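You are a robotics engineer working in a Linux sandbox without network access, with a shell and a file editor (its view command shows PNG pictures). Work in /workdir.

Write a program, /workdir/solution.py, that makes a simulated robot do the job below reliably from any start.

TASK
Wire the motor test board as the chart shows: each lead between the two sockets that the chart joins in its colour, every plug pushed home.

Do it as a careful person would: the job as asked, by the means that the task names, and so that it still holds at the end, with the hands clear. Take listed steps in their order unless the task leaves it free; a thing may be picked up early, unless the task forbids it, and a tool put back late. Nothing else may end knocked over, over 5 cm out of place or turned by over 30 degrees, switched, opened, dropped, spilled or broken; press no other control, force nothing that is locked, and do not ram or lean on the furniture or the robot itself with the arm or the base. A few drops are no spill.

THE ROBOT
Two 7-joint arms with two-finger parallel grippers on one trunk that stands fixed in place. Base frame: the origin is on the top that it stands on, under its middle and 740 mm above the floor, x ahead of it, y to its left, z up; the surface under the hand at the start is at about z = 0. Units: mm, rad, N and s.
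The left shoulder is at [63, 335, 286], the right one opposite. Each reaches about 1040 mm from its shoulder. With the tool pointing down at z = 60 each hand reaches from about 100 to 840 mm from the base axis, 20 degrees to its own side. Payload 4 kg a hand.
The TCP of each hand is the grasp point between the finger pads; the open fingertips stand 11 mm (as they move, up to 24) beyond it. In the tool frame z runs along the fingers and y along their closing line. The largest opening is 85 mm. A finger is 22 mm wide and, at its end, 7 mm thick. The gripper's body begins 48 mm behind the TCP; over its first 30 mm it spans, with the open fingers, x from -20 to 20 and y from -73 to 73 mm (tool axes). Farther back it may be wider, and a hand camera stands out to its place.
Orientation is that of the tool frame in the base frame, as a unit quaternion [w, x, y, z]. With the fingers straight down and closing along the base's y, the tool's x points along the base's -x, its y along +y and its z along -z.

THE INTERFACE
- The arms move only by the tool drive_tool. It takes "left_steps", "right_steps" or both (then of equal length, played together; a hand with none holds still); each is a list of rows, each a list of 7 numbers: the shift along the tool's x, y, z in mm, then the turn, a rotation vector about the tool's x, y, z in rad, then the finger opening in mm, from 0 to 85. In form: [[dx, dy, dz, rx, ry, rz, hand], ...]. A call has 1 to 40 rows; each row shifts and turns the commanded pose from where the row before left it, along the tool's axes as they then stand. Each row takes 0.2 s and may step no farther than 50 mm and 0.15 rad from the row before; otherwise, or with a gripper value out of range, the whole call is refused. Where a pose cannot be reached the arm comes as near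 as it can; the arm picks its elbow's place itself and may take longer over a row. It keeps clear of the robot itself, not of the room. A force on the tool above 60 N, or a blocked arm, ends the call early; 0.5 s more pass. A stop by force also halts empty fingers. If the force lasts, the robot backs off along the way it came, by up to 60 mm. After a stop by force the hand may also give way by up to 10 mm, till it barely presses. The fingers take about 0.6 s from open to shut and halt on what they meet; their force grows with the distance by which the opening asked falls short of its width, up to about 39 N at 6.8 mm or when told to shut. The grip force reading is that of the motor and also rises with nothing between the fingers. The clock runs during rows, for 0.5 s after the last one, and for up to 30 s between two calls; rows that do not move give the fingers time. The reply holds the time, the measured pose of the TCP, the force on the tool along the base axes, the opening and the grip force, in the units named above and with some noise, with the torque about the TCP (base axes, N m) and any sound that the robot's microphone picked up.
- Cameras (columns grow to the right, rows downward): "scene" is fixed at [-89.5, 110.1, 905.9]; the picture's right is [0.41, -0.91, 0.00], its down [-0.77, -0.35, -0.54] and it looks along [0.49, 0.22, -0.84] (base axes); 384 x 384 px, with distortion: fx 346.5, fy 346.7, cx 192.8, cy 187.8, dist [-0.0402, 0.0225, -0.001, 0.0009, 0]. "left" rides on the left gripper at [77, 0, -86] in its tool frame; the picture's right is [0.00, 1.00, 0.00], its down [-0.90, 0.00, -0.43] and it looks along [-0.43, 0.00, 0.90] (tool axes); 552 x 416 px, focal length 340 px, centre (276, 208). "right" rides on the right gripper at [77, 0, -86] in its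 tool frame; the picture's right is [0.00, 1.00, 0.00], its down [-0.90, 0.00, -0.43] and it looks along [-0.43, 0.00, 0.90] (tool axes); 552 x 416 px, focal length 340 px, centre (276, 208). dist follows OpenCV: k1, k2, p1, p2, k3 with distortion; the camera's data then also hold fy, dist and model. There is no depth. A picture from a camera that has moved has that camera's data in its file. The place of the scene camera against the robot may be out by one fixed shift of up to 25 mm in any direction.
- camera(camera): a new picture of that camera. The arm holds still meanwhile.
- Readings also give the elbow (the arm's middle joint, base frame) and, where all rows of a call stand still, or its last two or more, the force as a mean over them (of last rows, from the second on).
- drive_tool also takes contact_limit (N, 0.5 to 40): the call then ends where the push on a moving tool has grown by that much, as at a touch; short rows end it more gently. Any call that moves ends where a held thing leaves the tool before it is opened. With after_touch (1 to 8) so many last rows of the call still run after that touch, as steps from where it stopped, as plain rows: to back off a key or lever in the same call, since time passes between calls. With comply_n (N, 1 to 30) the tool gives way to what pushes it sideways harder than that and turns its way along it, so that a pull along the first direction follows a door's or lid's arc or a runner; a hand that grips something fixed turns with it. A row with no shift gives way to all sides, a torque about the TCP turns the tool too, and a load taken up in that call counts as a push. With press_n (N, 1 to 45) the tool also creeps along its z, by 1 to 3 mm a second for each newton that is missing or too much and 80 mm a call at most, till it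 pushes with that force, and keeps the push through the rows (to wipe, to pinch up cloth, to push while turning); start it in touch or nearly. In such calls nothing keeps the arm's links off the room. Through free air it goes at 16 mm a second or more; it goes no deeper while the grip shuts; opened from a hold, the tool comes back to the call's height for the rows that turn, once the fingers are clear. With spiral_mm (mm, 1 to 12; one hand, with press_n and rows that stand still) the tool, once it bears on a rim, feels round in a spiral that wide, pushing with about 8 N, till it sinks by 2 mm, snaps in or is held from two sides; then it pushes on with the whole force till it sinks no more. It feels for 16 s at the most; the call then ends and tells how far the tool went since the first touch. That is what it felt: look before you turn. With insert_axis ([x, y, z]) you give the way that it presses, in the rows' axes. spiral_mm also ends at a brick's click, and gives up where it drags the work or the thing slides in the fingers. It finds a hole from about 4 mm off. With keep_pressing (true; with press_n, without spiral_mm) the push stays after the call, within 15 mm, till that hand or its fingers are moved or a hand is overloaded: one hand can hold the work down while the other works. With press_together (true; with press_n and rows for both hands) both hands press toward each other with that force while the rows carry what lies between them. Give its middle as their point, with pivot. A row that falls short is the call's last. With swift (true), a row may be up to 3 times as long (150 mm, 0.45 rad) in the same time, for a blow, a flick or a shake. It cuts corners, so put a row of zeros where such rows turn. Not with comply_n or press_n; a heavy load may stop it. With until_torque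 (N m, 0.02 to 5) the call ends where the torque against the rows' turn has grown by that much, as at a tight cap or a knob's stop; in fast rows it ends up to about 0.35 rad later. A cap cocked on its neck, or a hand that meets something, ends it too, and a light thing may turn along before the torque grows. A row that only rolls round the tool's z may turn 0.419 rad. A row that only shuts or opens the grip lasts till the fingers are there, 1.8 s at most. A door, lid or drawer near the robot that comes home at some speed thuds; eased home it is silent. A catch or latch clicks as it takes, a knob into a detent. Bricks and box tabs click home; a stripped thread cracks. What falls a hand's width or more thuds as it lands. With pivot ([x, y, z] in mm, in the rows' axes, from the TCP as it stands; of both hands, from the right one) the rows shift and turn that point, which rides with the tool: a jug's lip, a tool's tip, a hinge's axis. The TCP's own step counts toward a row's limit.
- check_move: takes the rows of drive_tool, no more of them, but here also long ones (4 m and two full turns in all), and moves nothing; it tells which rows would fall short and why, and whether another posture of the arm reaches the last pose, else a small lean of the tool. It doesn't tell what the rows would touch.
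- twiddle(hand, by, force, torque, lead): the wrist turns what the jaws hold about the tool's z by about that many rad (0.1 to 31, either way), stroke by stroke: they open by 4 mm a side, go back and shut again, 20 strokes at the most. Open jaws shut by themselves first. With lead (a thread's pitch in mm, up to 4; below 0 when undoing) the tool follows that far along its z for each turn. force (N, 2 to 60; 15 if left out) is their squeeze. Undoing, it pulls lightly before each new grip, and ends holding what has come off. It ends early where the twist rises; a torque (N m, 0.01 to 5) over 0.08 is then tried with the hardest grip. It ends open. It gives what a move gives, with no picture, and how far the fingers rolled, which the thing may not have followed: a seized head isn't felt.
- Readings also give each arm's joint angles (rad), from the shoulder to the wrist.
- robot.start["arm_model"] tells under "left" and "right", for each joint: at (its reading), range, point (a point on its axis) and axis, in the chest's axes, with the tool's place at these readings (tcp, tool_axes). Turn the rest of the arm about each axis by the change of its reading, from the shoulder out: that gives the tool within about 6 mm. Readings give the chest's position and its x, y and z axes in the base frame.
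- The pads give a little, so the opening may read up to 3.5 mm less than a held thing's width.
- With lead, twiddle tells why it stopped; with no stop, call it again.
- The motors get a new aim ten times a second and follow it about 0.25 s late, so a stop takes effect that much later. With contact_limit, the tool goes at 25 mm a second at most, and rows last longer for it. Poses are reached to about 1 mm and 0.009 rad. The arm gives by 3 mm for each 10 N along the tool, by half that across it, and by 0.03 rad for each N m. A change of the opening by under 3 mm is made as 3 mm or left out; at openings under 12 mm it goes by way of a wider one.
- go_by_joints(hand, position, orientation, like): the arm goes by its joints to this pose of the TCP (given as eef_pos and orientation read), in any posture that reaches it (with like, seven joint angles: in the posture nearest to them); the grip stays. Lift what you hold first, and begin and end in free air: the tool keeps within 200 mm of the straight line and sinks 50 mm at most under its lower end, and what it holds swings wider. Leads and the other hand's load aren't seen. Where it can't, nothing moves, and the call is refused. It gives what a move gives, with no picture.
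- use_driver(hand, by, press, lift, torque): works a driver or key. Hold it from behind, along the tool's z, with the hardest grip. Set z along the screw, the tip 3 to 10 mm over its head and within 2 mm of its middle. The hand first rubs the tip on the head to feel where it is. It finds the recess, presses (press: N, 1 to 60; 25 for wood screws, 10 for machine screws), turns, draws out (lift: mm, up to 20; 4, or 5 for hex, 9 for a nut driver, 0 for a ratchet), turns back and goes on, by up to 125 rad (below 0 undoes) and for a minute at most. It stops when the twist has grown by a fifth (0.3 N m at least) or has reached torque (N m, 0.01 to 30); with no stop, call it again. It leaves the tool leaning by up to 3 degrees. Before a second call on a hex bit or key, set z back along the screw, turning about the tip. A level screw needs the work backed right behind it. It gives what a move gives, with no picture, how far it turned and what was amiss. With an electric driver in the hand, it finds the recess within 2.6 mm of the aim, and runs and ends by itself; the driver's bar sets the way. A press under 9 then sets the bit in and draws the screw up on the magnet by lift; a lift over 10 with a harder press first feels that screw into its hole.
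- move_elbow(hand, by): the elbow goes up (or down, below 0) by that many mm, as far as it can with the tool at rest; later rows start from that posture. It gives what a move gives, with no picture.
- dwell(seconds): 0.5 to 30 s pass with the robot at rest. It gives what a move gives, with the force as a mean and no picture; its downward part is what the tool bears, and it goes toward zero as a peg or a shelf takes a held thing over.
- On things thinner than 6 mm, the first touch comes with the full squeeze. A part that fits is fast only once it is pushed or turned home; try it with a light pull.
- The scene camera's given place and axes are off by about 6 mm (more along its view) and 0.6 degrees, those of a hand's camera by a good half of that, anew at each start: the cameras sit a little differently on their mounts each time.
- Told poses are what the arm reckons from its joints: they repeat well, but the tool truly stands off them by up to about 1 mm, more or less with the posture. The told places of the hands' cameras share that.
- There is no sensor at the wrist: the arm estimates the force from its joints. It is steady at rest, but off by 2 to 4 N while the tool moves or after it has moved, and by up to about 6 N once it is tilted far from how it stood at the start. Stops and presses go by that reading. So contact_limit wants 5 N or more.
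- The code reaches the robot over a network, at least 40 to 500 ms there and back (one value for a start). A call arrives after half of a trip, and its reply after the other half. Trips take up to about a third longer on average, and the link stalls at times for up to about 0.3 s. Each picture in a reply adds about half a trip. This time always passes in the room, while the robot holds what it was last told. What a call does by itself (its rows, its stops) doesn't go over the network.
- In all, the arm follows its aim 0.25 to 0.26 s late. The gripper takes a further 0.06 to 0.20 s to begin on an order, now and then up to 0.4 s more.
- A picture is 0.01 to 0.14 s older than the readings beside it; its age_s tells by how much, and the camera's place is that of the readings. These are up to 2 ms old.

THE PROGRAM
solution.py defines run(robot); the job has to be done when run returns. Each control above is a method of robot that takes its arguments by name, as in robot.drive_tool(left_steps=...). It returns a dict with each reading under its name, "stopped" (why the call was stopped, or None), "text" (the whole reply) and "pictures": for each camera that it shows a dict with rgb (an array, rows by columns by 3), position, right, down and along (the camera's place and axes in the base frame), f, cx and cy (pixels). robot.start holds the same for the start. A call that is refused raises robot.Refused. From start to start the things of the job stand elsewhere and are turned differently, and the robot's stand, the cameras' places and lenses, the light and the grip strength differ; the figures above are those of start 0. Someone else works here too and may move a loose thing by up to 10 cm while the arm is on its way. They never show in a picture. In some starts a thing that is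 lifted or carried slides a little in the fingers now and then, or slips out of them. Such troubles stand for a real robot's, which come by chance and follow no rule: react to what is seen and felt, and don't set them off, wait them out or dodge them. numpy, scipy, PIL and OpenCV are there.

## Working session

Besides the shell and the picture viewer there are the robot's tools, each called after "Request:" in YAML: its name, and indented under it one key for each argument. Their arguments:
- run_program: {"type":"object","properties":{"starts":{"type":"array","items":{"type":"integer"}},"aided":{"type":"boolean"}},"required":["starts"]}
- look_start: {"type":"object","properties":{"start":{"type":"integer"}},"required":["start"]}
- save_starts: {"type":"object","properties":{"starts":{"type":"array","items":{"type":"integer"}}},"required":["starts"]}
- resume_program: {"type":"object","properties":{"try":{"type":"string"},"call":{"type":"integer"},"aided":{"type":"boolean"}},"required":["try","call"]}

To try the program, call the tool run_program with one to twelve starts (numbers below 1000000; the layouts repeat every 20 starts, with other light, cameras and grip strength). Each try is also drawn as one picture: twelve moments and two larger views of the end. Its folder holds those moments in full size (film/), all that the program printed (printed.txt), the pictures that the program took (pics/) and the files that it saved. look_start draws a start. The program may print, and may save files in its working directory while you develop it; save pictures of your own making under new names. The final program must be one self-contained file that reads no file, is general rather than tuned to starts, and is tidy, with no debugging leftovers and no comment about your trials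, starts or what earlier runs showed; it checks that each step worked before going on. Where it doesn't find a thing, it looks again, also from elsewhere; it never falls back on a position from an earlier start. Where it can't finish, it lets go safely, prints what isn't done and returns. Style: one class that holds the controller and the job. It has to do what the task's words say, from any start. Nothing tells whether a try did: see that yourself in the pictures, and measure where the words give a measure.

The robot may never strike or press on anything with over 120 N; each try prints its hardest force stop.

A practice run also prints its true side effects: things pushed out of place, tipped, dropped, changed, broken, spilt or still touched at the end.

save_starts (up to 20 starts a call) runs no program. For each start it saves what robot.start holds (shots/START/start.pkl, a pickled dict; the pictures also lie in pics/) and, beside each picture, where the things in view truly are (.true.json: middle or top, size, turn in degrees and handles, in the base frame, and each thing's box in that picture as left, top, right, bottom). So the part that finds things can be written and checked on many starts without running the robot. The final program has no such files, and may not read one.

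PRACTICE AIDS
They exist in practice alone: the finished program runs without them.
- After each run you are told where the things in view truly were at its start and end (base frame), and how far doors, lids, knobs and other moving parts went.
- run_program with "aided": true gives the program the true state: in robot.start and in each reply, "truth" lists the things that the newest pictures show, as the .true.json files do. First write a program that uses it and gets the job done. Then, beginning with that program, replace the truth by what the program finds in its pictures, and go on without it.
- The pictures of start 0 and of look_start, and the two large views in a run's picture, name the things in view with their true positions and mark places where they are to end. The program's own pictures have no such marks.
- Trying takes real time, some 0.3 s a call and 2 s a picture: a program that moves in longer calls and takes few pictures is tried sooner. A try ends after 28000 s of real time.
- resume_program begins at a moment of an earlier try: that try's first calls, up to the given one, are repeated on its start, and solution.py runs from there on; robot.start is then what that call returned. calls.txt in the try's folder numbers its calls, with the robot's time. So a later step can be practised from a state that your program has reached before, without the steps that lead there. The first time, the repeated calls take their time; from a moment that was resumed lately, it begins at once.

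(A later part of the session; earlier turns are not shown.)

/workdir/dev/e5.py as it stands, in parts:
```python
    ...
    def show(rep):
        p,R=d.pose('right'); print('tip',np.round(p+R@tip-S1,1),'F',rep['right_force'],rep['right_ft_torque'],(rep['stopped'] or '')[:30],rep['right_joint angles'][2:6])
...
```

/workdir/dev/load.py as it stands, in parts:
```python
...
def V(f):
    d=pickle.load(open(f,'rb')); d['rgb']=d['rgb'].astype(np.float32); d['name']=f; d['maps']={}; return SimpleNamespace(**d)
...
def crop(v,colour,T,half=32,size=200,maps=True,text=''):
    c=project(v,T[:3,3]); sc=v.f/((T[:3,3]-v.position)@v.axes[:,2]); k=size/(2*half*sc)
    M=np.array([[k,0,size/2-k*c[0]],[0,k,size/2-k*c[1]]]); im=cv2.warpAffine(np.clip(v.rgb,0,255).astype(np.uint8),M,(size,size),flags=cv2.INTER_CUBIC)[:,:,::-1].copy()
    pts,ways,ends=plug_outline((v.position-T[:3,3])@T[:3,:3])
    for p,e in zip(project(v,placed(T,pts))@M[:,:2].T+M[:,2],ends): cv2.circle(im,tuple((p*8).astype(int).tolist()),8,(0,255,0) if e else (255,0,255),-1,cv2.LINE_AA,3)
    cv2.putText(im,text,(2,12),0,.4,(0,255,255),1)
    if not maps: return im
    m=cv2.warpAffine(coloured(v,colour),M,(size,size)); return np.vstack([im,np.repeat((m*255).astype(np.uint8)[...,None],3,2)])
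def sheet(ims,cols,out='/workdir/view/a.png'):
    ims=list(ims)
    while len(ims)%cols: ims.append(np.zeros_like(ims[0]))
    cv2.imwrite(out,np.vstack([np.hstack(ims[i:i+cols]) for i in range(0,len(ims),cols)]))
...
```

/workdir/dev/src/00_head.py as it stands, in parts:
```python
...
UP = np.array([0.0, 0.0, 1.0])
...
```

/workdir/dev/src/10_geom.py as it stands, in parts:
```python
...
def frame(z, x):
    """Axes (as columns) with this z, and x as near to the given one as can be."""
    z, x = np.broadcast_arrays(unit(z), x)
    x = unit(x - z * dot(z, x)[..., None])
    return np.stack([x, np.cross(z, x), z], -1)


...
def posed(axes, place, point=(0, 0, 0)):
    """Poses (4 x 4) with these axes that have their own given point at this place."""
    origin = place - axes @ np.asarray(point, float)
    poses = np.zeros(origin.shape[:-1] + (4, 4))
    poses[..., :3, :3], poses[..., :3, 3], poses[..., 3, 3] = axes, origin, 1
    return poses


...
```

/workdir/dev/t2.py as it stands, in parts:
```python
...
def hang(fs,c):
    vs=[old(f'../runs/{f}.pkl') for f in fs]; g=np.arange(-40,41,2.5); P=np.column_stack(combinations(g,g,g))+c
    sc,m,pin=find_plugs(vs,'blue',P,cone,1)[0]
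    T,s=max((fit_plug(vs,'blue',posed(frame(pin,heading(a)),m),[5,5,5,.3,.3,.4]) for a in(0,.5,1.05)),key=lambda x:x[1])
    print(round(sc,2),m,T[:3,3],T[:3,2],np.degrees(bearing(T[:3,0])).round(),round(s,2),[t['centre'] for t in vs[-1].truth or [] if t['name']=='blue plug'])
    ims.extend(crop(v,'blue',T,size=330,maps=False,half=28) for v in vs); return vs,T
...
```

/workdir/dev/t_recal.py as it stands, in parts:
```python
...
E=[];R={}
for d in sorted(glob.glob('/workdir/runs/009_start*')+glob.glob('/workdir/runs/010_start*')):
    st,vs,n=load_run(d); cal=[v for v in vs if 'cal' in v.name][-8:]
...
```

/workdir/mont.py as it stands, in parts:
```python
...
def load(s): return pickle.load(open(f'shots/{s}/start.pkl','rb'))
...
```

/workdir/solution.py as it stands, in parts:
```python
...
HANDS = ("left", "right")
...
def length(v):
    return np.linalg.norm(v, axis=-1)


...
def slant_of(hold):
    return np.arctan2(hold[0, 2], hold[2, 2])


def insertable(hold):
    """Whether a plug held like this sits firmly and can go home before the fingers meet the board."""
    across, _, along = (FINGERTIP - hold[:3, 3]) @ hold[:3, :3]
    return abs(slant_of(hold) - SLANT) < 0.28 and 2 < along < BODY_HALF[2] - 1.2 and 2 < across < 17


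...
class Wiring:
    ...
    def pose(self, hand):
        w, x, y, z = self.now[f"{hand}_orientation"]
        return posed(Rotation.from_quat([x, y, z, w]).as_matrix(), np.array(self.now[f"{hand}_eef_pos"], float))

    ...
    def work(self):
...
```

```bash
cd /workdir/dev; cat > hook.py <<'E'


# ---- dev hook (not part of the final program)
import pickle, time, traceback, sys
np.set_printoptions(precision=1, suppress=True, linewidth=170)
LEADS, TROUBLES, RESUME = @LEADS@, @TROUBLES@, @RESUME@
LOG = open('log.txt', 'w')
def log(*a): print(*a, file=LOG, flush=True)
def stack(n, skip=2):
    f = sys._getframe(skip); who = []
    while f and len(who) < n:
        if f.f_code.co_name not in ('drive', 'follow', 'move', 'call', '<genexpr>', 'advance', 'wire', 'work', 'run', 'wrapped'): who.append(f.f_code.co_name)
        f = f.f_back
    return who
class Spy:
    def __init__(s, robot): s.r = robot; s.start = robot.start; s.Refused = robot.Refused; s.n = RESUME or 0; s.t0 = time.time(); s.states = {}
    def __getattr__(s, name):
        def call(**kw):
            s.n += 1
            who = stack(2)
            try: rep = getattr(s.r, name)(**kw)
            except s.Refused as e:
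                print('REFUSED', name, str(e)[:100]); log(f'{s.n} REFUSED {name} {e}'); raise
            if name == 'camera': return rep
            opts = ' '.join(f"{k[0] if k.endswith('steps') else k}={len(v) if k.endswith('steps') else v}" for k, v in kw.items() if k not in ('like', 'orientation', 'position', 'insert_axis'))
            line = f"{s.n} t={rep.get('t'):.0f} {name if name != 'drive_tool' else ''} {'<'.join(who)} {opts}"
            for h in HANDS:
                if h + '_steps' in kw or kw.get('hand') == h:
                    line += f" | {np.array(rep[h+'_eef_pos'])} F{np.array(rep[h+'_force'])} w{rep[h+'_gripper_width']}"
            if rep.get('stopped'): line += ' STOP ' + str(rep['stopped'])[:100]
            extra = [l for l in rep.get('text', '').split('\n') if not l.startswith(('left_', 'right_', 't:', 'chest', 'truth', 'stopped', 'right joints allow', 'left joints allow')) and l.strip()]
            if extra: line += ' TXT ' + ' / '.join(extra)[:260]
            log(line)
            return rep
        return call
_fit = fit_plug
def fit_plug(views, colour, plug, leeway, expected=None):
    r = _fit(views, colour, plug, leeway, expected)
    who = stack(1)[0]
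    if who not in ('lying_plugs', 'plug_height', 'hanging_plug'): JOB.note(who, r[0], r[1])
    return r
_hang = hanging_plug
def hanging_plug(views, colour, centre):
    r = _hang(views, colour, centre)
    if r is None: log('   no hanging plug')
    else: JOB.note(f'hang {r[:3,3]-centre}', r, 0)
    return r
_height = plug_height
def plug_height(views, colour, socket, az):
    r = _height(views, colour, socket, az); JOB.note(f'proud {r[0]:.1f}', r[1], r[2], colour); return r
_shift = board_shift
def board_shift(view, board):
    r = _shift(view, board); log('   board shift', r); return r
class Done(Exception): pass
class Dev(Wiring):
    k = 0; leads = 0; troubles = 0
    def note(s, what, P, support, colour=None):
        line = f"   {what} sup{support:.2f} at {P[:3,3]} pin {P[:3,2]*57.3}"
        ts = [t for t in s.now.get('truth') or [] if t['name'] == (colour or s.colour) + ' plug']
        if ts:
            c = P[:3, 3] + 3 * P[:3, 2]; t = min(ts, key=lambda t: length(c - t['centre']))
            line += f" ERR {c - t['centre']} tilt {np.degrees(np.arccos(-P[2,2])):.0f}/{t.get('tilt')}"
        log(line)
    def check_hold(s, hand, view):
        super().check_hold(hand, view); h = s.held[hand]
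        log(f"   hold {hand} {h[:3,3]} slant {np.degrees(slant_of(h)):.1f} ok={insertable(h)}")
    def picture(s, hand):
        v = super().picture(hand); s.k += 1
        d = dict(vars(v)); d['maps'] = {}; d['rgb'] = v.rgb.astype(np.uint8)
        d.update(board=s.board, pose={h: s.pose(h) for h in HANDS}, truth=s.now.get('truth'), t=s.now['t'], call=s.robot.n, width=s.now[hand + '_gripper_width'], colour=s.colour, held=dict(s.held), plugged=set(s.plugged), hang=s.hang)
        who = [w for w in stack(3) if w != 'look'][0]
        v.name = f'v{s.robot.n:04d}_{who}_{hand[0]}'
        pickle.dump(d, open(v.name + '.pkl', 'wb')); log(f'{s.robot.n} pic {v.name}')
        return v
    def advance(s):
        s.robot.states[s.robot.n] = pickle.dumps({k: v for k, v in vars(s).items() if k not in ('robot', 'now', 'overview')})
        pickle.dump(s.robot.states, open('states.pkl', 'wb'))
        log(f'== {s.robot.n} advance {s.colour} held={list(s.held)} plugged={sorted(s.plugged)}')
        try: super().advance()
        except Trouble as e:
            log('!! TROUBLE', e); s.troubles += 1
            if s.troubles > TROUBLES: print(s.robot.n, e); raise Done
            raise
    def wire(s, colour):
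        if s.plugged >= set(s.chart[colour]): return
        super().wire(colour); s.leads += 1
        if s.leads >= LEADS: raise Done
    def find_board(s):
        if not RESUME: super().find_board(); log('board', s.board * [1, 1, 57.3], s.camera_error, s.white)
    def read_chart(s):
        if not RESUME: super().read_chart()
def run(robot):
    global JOB
    spy = Spy(robot)
    if RESUME:
        import base64
        job = Dev.__new__(Dev); job.robot = spy; job.now = robot.start; job.overview = []
        vars(job).update(pickle.loads(base64.b64decode(@STATE@))); job.leads = job.troubles = 0
    else: job = Dev(spy)
    JOB = job
    try:
        if RESUME: job.wire(job.colour)
        job.work()
    except Done: pass
    except Exception: print(traceback.format_exc()[-600:])
    print('end t', job.now['t'], 'wall', round(time.time() - spy.t0), 'calls', spy.n, 'plugged', len(job.plugged))
    pickle.dump({k: v for k, v in vars(job).items() if k not in ('robot', 'now', 'overview')}, open('state.pkl', 'wb'))
E
cat > build.sh <<'E'
#!/bin/sh
# build.sh [dev LEADS TROUBLES [RUNDIR CALL]]: solution.py from src/, with the dev hook if asked
cd /workdir/dev; cat src/*.py > ../solution.py
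[ "$1" = dev ] && python - "$@" >> ../solution.py <<'P'
import sys,pickle,base64
a=sys.argv[2:]+[None]*4
st=repr(base64.b64encode(pickle.load(open('/workdir/runs/'+a[2]+'/states.pkl','rb'))[int(a[3])])) if a[2] else 'None'
print(open('hook.py').read().replace('@LEADS@',a[0] or '99').replace('@TROUBLES@',a[1] or '99').replace('@RESUME@',a[3] or 'None').replace('@STATE@',st))
P
python -m py_compile ../solution.py && wc -l ../solution.py
E
./build.sh dev 1 1
```

```text
1360 ../solution.py
```

Request:
run_program:
  starts: [3]
  aided: true

```text
start 3: the program ran to its end; ended at 225 s after 106 calls; force stops 0; side effects: none; picture: runs/011_start3/film.png
truly, at the start (base frame, mm): blue lead middle [364.0, 127.0, 3.0]; blue plug middle [245.0, 132.0, 6.0], turned 88.0 degrees; blue plug middle [483.0, 123.0, 6.0], turned 88.0 degrees; brown lead middle [328.0, 202.0, 3.0]; brown plug middle [209.0, 203.0, 6.0], turned 90.0 degrees; brown plug middle [447.0, 203.0, 6.0], turned 90.0 degrees; white lead middle [374.0, -197.0, 3.0]; white plug middle [265.0, -244.0, 6.0], turned 113.0 degrees; white plug middle [482.0, -148.0, 6.0], turned 117.0 degrees; yellow lead middle [400.0, 184.0, 3.0]; yellow plug middle [281.0, 173.0, 6.0], turned 96.0 degrees; yellow plug middle [518.0, 197.0, 6.0], turned 96.0 degrees; red lead middle [250.0, -228.0, 7.0]; red plug middle [133.0, -221.0, 6.0], turned 95.0 degrees; red plug middle [360.0, -270.0, 7.0], turned 59.0 degrees; green lead middle [406.0, 260.0, 3.0]
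truly, at the end (base frame, mm): brown plug middle [209.0, 203.0, 6.0], turned 90.0 degrees; white lead middle [374.0, -197.0, 3.0]; white plug middle [265.0, -244.0, 6.0], turned 113.0 degrees; yellow lead middle [285.0, -56.0, 92.0]; yellow plug middle [322.0, -30.0, 41.0], turned 39.0 degrees; yellow plug middle [252.0, -33.0, 41.0], turned 150.0 degrees; red lead middle [250.0, -228.0, 7.0]; red plug middle [133.0, -221.0, 6.0], turned 95.0 degrees; red plug middle [360.0, -270.0, 7.0], turned 59.0 degrees; green lead middle [406.0, 260.0, 3.0]; green plug middle [525.0, 251.0, 6.0], turned 86.0 degrees; purple lead middle [388.0, -324.0, 3.0]; purple plug middle [269.0, -332.0, 6.0], turned 94.0 degrees; purple plug middle [506.0, -313.0, 6.0], turned 94.0 degrees; leaflet middle [545.0, 520.0, 133.0], turned -90.0 degrees; grey capacitor cover middle [307.0, 365.0, 24.0], turned -90.0 degrees
end t 224.2 wall 231 calls 106 plugged 2
```

```bash
cd /workdir/runs/011_start3; sed -n '/^board/,$p' log.txt | cut -c1-230
```

```text
board [281.5 -49.4   0.2] {'left': array([ 0.3,  1.2, -4.4,  2.7,  7.5,  0.7]), 'right': array([ 1.7,  5.5, -2.5,  2.6,  1.2, -5.3])} {'left': array([1. , 1. , 0.9]), 'right': array([1., 1., 1.])}
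23 t=57  travel<look r=25 | [339.1 -84.4 345.5] F[-2.9  0.1  1.4] w85.3
24 pic v0024_read_chart_r
== 24 advance yellow held=[] plugged=[]
25 t=61  travel<look r=12 | [ 211.8 -328.   314.9] F[ 0.2 -0.5  2. ] w85.3
26 t=64 move_elbow raise_elbows<travel hand=right by=94.02737264691541 | [ 212.2 -328.1  315.2] F[-0.4  0.7  1.1] w85.3
27 t=73 go_by_joints settle<travel hand=right | [ 213.1 -328.5  315.2] F[-1.1 -0.4  0.1] w85.3
28 pic v0028_survey_r
29 t=75  travel<look r=5 | [ 390.7 -335.2  315.1] F[-0.4  0.7  0.3] w85.3
30 pic v0030_survey_r
31 t=80  travel<rest r=19 | [ 138.2 -643.1  357.2] F[ 0.6 -0.1  0.8] w85.3
32 t=82  travel<look l=8 | [353.1 222.5 315.1] F[-0.6  0.  -1.9] w85.3
33 pic v0033_survey_l
34 t=84  travel<look l=5 | [191.9 204.6 314.4] F[ 1.  -0.1 -1.5] w85.3
35 pic v0035_survey_l
36 t=89  travel<rest l=11 | [338.7 494.1 356.5] F[ 1.1 -1.  -1.2] w85.3
37 t=98  travel<pick r=40 | [283.7 173.  368.1] F[0.4 0.2 0.1] w85.3
38 t=100  travel<pick r=5 | [284.2 174.3 181.1] F[-0.3  0.1 -0.4] w85.3
39 pic v0039_pick_r
40 t=102  travel<pick r=3 | [285.4 172.7  73.4] F[-0.3 -0.3  0.4] w85.3
41 pic v0041_pick_r
42 t=104  pick<<module> r=4 | [287.5 172.6  50. ] F[-0.3 -0.3  0.5] w22.1
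43 t=105  pick<<module> r=6 contact_limit=9 | [286.7 172.8  30.2] F[-1.1 -1.3  0.1] w22.1
44 t=107  grip<pick r=1 | [286.7 173.3  30.7] F[-1.1 -2.8  2.2] w12.0
45 t=111  pick<<module> r=19 | [385.1 183.1 295.8] F[ 1.   0.  -0.1] w12.0
== 45 advance yellow held=['right'] plugged=[]
46 t=120  travel<take r=40 | [ 480.1 -219.4  379.4] F[-0.1 -1.4 -0.4] w12.0
47 t=124  travel<take r=19 | [ 441.8 -318.5  299.5] F[-0.5 -1.   0.8] w12.0
48 t=132  travel<watch l=34 | [ 419.  -164.5  167.7] F[ 1.2  0.2 -0.5] w85.3
49 t=135 go_by_joints settle<travel hand=left | [ 415.4 -165.4  166.7] F[ 0.4  1.  -0.4] w85.3
50 pic v0050_watch_l
51 t=137  travel<watch l=5 | [ 468.  -165.2  167.7] F[-1.1  0.2 -1.2] w85.3
52 pic v0052_watch_l
   hang [  0.1 -11.5  -2.5] sup0.00 at [ 442.2 -260.3   77.5] pin [  3.5  10.7 -56.2] ERR [ 0.4  1.2 -1.4] tilt 11/2
53 t=139  travel<watch l=5 | [ 416.8 -164.5  166.7] F[ 1.9 -0.4 -2.5] w85.3
54 pic v0054_watch_l
   hang [  0.1 -11.4  -2.5] sup0.00 at [ 442.3 -260.2   77.5] pin [  4.   10.8 -56.1] ERR [ 0.5  1.3 -1.4] tilt 12/2
55 t=141  take<<module> l=4 | [ 437.7 -245.2  124.7] F[-0.7  0.1 -1. ] w85.3
56 pic v0056_take_l
   take sup0.28 at [ 442.5 -261.2   78.5] pin [ -1.2   2.7 -57.2] ERR [-1.6 14.   1.5] tilt 3/4
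57 t=143  take<<module> l=3 | [ 442.6 -250.7   97.1] F[ 0.8  0.3 -1.4] w85.3
58 pic v0058_take_l
59 t=145  grip<take l=1 | [ 442.8 -250.5   97.5] F[ 0.8  0.1 -1.5] w12.0
60 pic v0060_take_l
   check_hold sup0.29 at [ 442.2 -260.9   75.8] pin [ -0.6   2.9 -57.2] ERR [ 0.2 -4.7 -3.2] tilt 3/1
   hold left [-0.1 -0.1 24. ] slant 28.3 ok=True
== 60 advance yellow held=['right', 'left'] plugged=[]
61 t=147  come_abreast<hand_over l=6 r=6 | [ 441.7 -177.9  200.3] F[ 1.2 -0.3 -1.7] w12.0 | [ 442.6 -318.3  200.4] F[ 0.9 -0.8 -0.4] w12.0
62 t=149  hand_over<<module> r=4 l=4 | [ 442.2 -214.8  257.7] F[-0.9 -0.2 -1.1] w12.0 | [ 441.3 -313.6  124.6] F[ 0.1 -0.3  0.4] w12.0
63 t=150  grip<hand_over r=1 | [ 441.4 -313.6  124.7] F[ 0.2 -0.3  0.3] w85.3
64 t=152  hand_over<<module> r=4 | [ 442.1 -346.   162.6] F[ 0.1 -1.   0.1] w85.3
== 64 advance yellow held=['left'] plugged=[]
65 t=153  travel<watch r=3 | [ 469.4 -332.6  166.4] F[ 0.3 -0.8  1.5] w85.3
66 pic v0066_watch_r
67 t=155  travel<watch r=5 | [ 414.7 -332.9  167. ] F[-0.7 -1.5  1.2] w85.3
68 pic v0068_watch_r
   hang [-1.5 -9.8 10.5] sup0.00 at [ 440.7 -258.7   90.5] pin [ -8.1  -4.8 -56.5] ERR [-1.7 -7.9  0.5] tilt 9/1
69 t=158  travel<watch r=5 | [ 469.2 -332.   167.1] F[ 0.2 -1.7 -0.2] w85.3
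70 pic v0070_watch_r
   hang [ 0.4 -5.8  9.7] sup0.00 at [ 442.6 -254.7   89.7] pin [ -0.8   1.1 -57.3] ERR [ 0.5  2.4 -0.3] tilt 1/2
71 t=160  travel<watch r=5 | [ 414.9 -333.2  167.1] F[-0.9 -1.   0.7] w85.3
72 pic v0072_watch_r
   hang [ 0.3 -6.1  9.2] sup0.00 at [ 442.4 -254.9   89.2] pin [ -1.    0.5 -57.3] ERR [ 0.4  0.1 -0.8] tilt 1/2
73 t=162  take<<module> r=3 | [ 443.3 -280.7  134.3] F[-0.9 -1.2  0.5] w85.3
74 pic v0074_take_r
   take sup0.40 at [ 442.2 -254.8   89.2] pin [ -0.2   0.5 -57.3] ERR [ 0.2  0.2 -0.8] tilt 1/2
75 t=165  take<<module> r=4 | [ 441.8 -265.2  106.3] F[-0.8 -0.8  2. ] w85.3
76 pic v0076_take_r
77 t=167  grip<take r=1 | [ 442.7 -265.3  106.3] F[-1.1 -1.3  2.1] w12.0
78 pic v0078_take_r
   check_hold sup0.19 at [ 441.3 -254.6   90.5] pin [  0.3   0.3 -57.3] ERR [-0.7 -7.6  3.5] tilt 0/2
   hold right [-1.9  1.3 19. ] slant 28.0 ok=True
== 78 advance yellow held=['left', 'right'] plugged=[]
79 t=170  come_abreast<plug_first l=5 r=5 | [ 442.  -178.3  199.6] F[ 1.7 -0.3 -1.2] w12.0 | [ 441.2 -319.   199.1] F[-0.1 -1.   0.6] w12.0
80 t=175  plug_first<<module> l=15 r=15 | [257.5 -21.9  86.6] F[ 0.1 -1.   0.5] w12.0 | [ 305.6 -124.5  151.8] F[ 0.3 -0.3  0.3] w12.0
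81 pic v0081_aim_l
   check_hold sup0.45 at [250.8 -31.5  66. ] pin [ -0.7   0.3 -57.3] ERR [-3.3 -3.4 -2. ] tilt 1/2
   hold left [-0.4 -0.7 23.7] slant 28.4 ok=True
   board shift [-0.1 -0.1 -0. ]
82 t=176  aim<insert l=1 | [257.2 -23.1  83.9] F[1.7 0.3 0.1] w12.0
83 pic v0083_aim_l
   check_hold sup0.48 at [250.8 -33.   63. ] pin [ -0.    0.3 -57.3] ERR [-3.2 -4.  -2. ] tilt 0/2
   hold left [-0.4 -0.5 24. ] slant 28.7 ok=True
   board shift [-0.2 -0.3 -0.1]
84 t=178  aim<insert l=1 | [257.6 -23.8  83.8] F[ 0.4 -0.3 -0.5] w12.0
85 t=180  insert<plug_first l=6 contact_limit=6 | [257.8 -23.8  76.3] F[ 0.1 -0.5 -0.2] w12.0 STOP stopped in row 6 (left hand): the force on the tool changed by as much as was asked; the commanded p
86 t=184  press<insert l=6 press_n=15 spiral_mm=5 | [256.2 -25.5  67.6] F[-1.  -1.6  1.3] w12.0 STOP stopped in row 6 (left hand): it sank and bears again, or is held from two sides; the commanded pose TXT the left tool went since
87 t=186  press<insert l=6 press_n=22 | [256.2 -25.2  66.3] F[-1.3  2.  20.5] w12.0
88 pic v0088_insert_l
   board shift [-0.  -0.4  0. ]
   proud 2.9 sup0.34 at [251.3 -33.   47. ] pin [ -0.3  -0.2 -57.3] ERR [-1.8 -1.  -1. ] tilt 0/3
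89 t=189  press<insert l=6 press_n=32 | [255.9 -26.1  62. ] F[-2.   2.4 31.4] w12.0 TXT heard: snap
90 pic v0090_insert_l
   board shift [-0.2 -0.3  0.2]
   proud -0.6 sup0.32 at [251.2 -32.9  43.6] pin [ -0.2  -0.1 -57.3] ERR [-0.9 -0.9 -0.4] tilt 0/1
91 t=191  grip<insert l=1 | [255.9 -26.1  61.9] F[ 0.9  0.6 -0.1] w22.1
92 t=192  insert<plug_first l=5 | [268.4  -3.4  93.4] F[ 0.1 -1.  -1.8] w22.1
93 t=193  insert<plug_first l=1 | [269.2  -4.8 104.5] F[ 0.4 -1.1 -1. ] w22.1
94 pic v0094_insert_l
== 94 advance yellow held=['right'] plugged=['2']
95 t=200  travel<rest l=22 | [338.1 495.9 353.4] F[-0.8  0.3 -0.2] w22.1
96 t=206  plug_second<<module> r=30 | [313.3 -22.3  79.2] F[-2.4  0.3  1.4] w12.0
97 pic v0097_aim_r
   check_hold sup0.30 at [320.4 -30.4  63.3] pin [ -0.3   1.4 -57.3] ERR [-4.6  5.7  3.3] tilt 1/4
   hold right [-2.   0.1 19.1] slant 29.4 ok=True
   board shift [ 0.2 -1.1  0.5]
98 t=208  aim<insert r=1 | [314.4 -21.9  79.1] F[-1.8  0.4  0.3] w12.0
99 t=209  insert<plug_second r=5 contact_limit=6 | [314.4 -21.4  76.8] F[-2.2  0.9  0.9] w12.0 STOP stopped in row 4 (right hand): the force on the tool changed by as much as was asked; the commanded 
100 t=218  press<insert r=6 press_n=15 spiral_mm=5 | [310.9 -15.3  62.5] F[-3.1 -0.1  1.1] w12.0 STOP stopped in row 6 (right hand): it sank and bears again, or is held from two sides; the commanded pos TXT the right tool went sin
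101 t=220  press<insert r=6 press_n=22 | [310.5 -15.   62.3] F[-6.3 -3.  21.5] w12.0
102 pic v0102_insert_r
   board shift [ 0.5 -1.2  0.5]
   proud -0.3 sup0.39 at [321.9 -30.4  44.1] pin [  0.1  -0.3 -57.3] ERR [-0.  -0.5  0.1] tilt 0/1
103 t=222  grip<insert r=1 | [310.5 -15.1  62.1] F[-2.6 -0.1  0.6] w22.1
104 t=223  insert<plug_second r=5 | [294.    4.4  95.8] F[-0.8 -0.2 -0.7] w22.1
105 t=224  insert<plug_second r=1 | [294.9   5.6 105.3] F[-2.   1.2 -0.7] w22.1
106 pic v0106_insert_r
```

View /workdir/runs/011_start3/film.png

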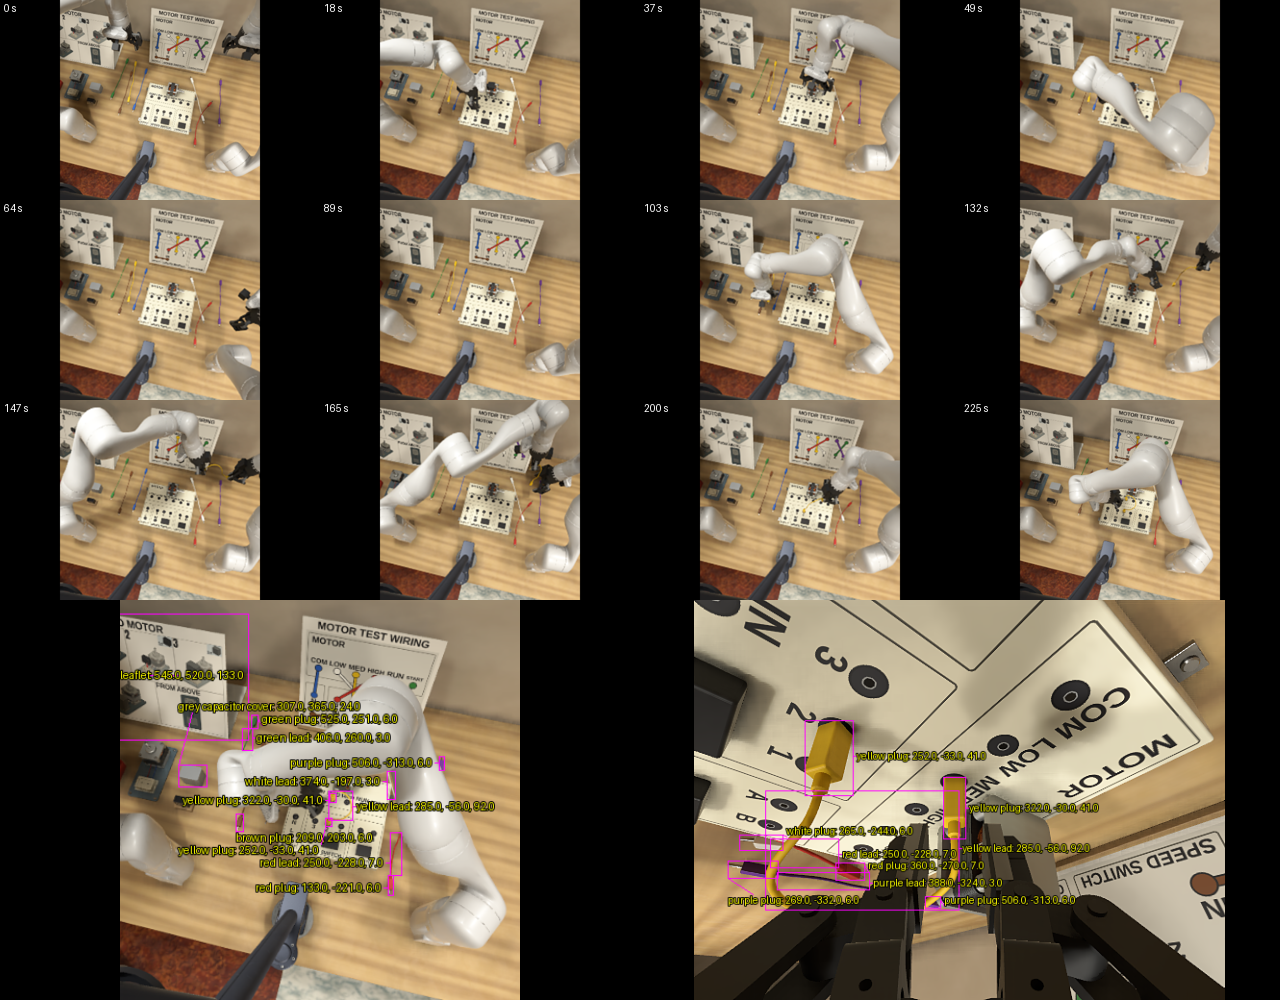

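```bash
cd /workdir/dev; cat > show.py <<'E'
# show.py RUN cols scale patterns...
from load import *
d='/workdir/runs/'+sys.argv[1]; cols=int(sys.argv[2]); sc=float(sys.argv[3]); ims=[]
for p in sys.argv[4:]:
    for f in sorted(glob.glob(f'{d}/v{int(p):04d}*.pkl' if p.isdigit() else f'{d}/v*{p}*.pkl')):
        v=V(f); im=cv2.resize(np.clip(v.rgb,0,255).astype(np.uint8)[:,:,::-1],None,fx=sc,fy=sc,interpolation=cv2.INTER_AREA)
        cv2.putText(im,os.path.basename(f)[1:-4],(2,12),0,.45,(0,255,255),1); ims.append(im)
sheet(ims,cols)
E
python show.py 011_start3 4 0.62 41 52 56 58 60 74 76 78 83 88 97 102; grep -n "went since" ../runs/011_start3/log.txt | cut -c200-500
```

```text
d pose TXT the left tool went since the first touch: [-1.7, -1.6, -9.0]
ded pos TXT the right tool went since the first touch: [-3.7, 6.4, -14.5] / heard: snap
```

View /workdir/view/a.png

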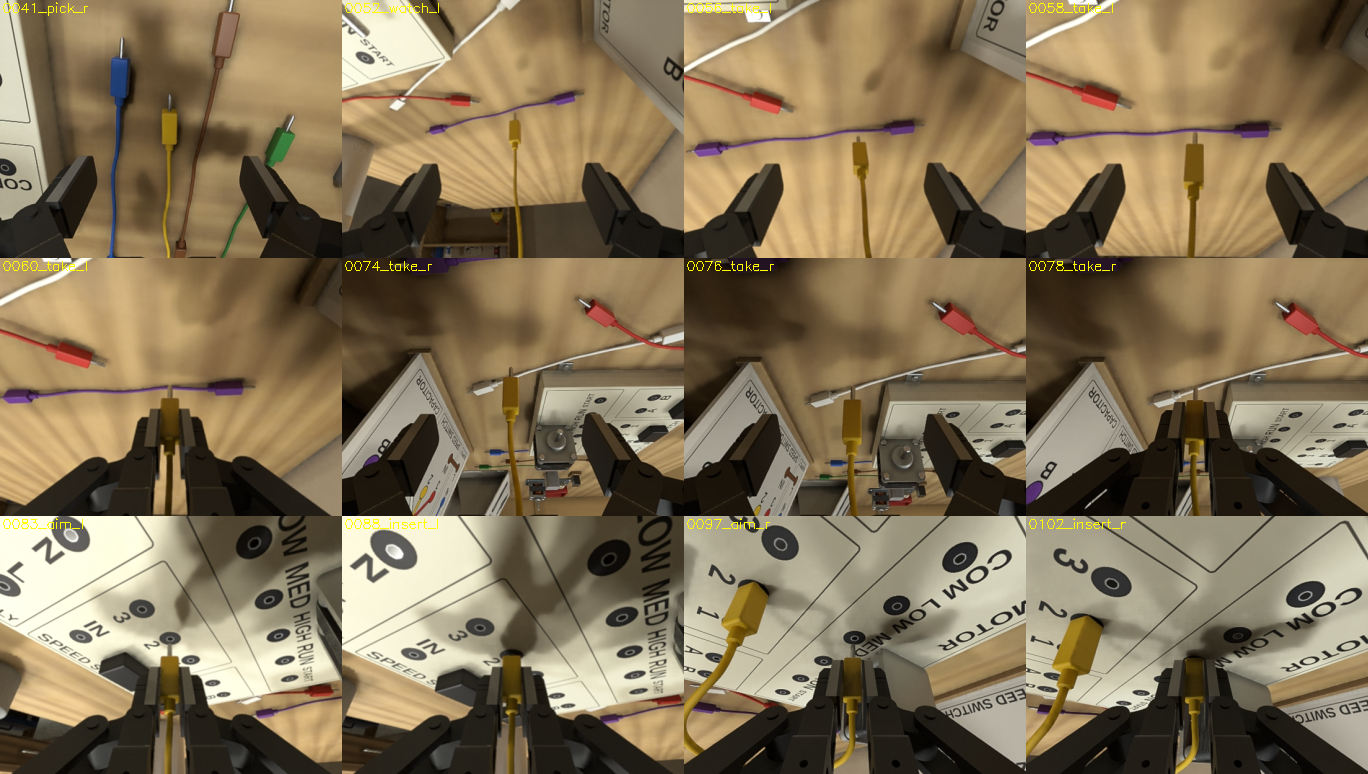

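```bash
cd /workdir/dev; python - <<'E'
from load import *
d='/workdir/runs/011_start3/'
G=lambda n: V(glob.glob(d+f'v{n:04d}*')[0])
ims=[]
for a,b in ((52,54),(70,72)):
    vs=[G(a),G(b)]; P=hanging_plug(vs,'yellow',vs[0].hang[0]); print(P[:3,3],P[:3,2]*57.3,P[:3,0]*57.3)
    ims+=[crop(v,'yellow',P,size=220) for v in vs]
for n in (76,97):
    v=G(n); t=[x for x in v.truth if x['name']=='yellow plug']; t=min(t,key=lambda x:length(x['centre']-v.pose[v.hand][:3,3])); print(t)
    P=posed(frame(-UP,v.pose[v.hand][:3,0]),np.array(t['centre'])+3*UP); ims.append(crop(v,'yellow',P,size=220))
sheet(ims,6)
E
```

```text
[ 442.29 -260.22   77.54] [  4.03  10.76 -56.14] [57.1   1.73  4.43]
[ 442.44 -254.93   89.24] [ -0.98   0.45 -57.29] [57.2  -3.18 -1.  ]
{'name': 'yellow plug', 'centre': [442.0, -245.0, 85.0], 'size': [12.0, 12.0, 50.0], 'yaw': -178.0, 'tilt': 1, 'foot_top_z': [60.0, 110.0]}
{'name': 'yellow plug', 'centre': [325.0, -36.0, 57.0], 'size': [12.0, 12.0, 50.0], 'yaw': 39.0, 'tilt': 4, 'foot_top_z': [31.0, 82.0]}
```

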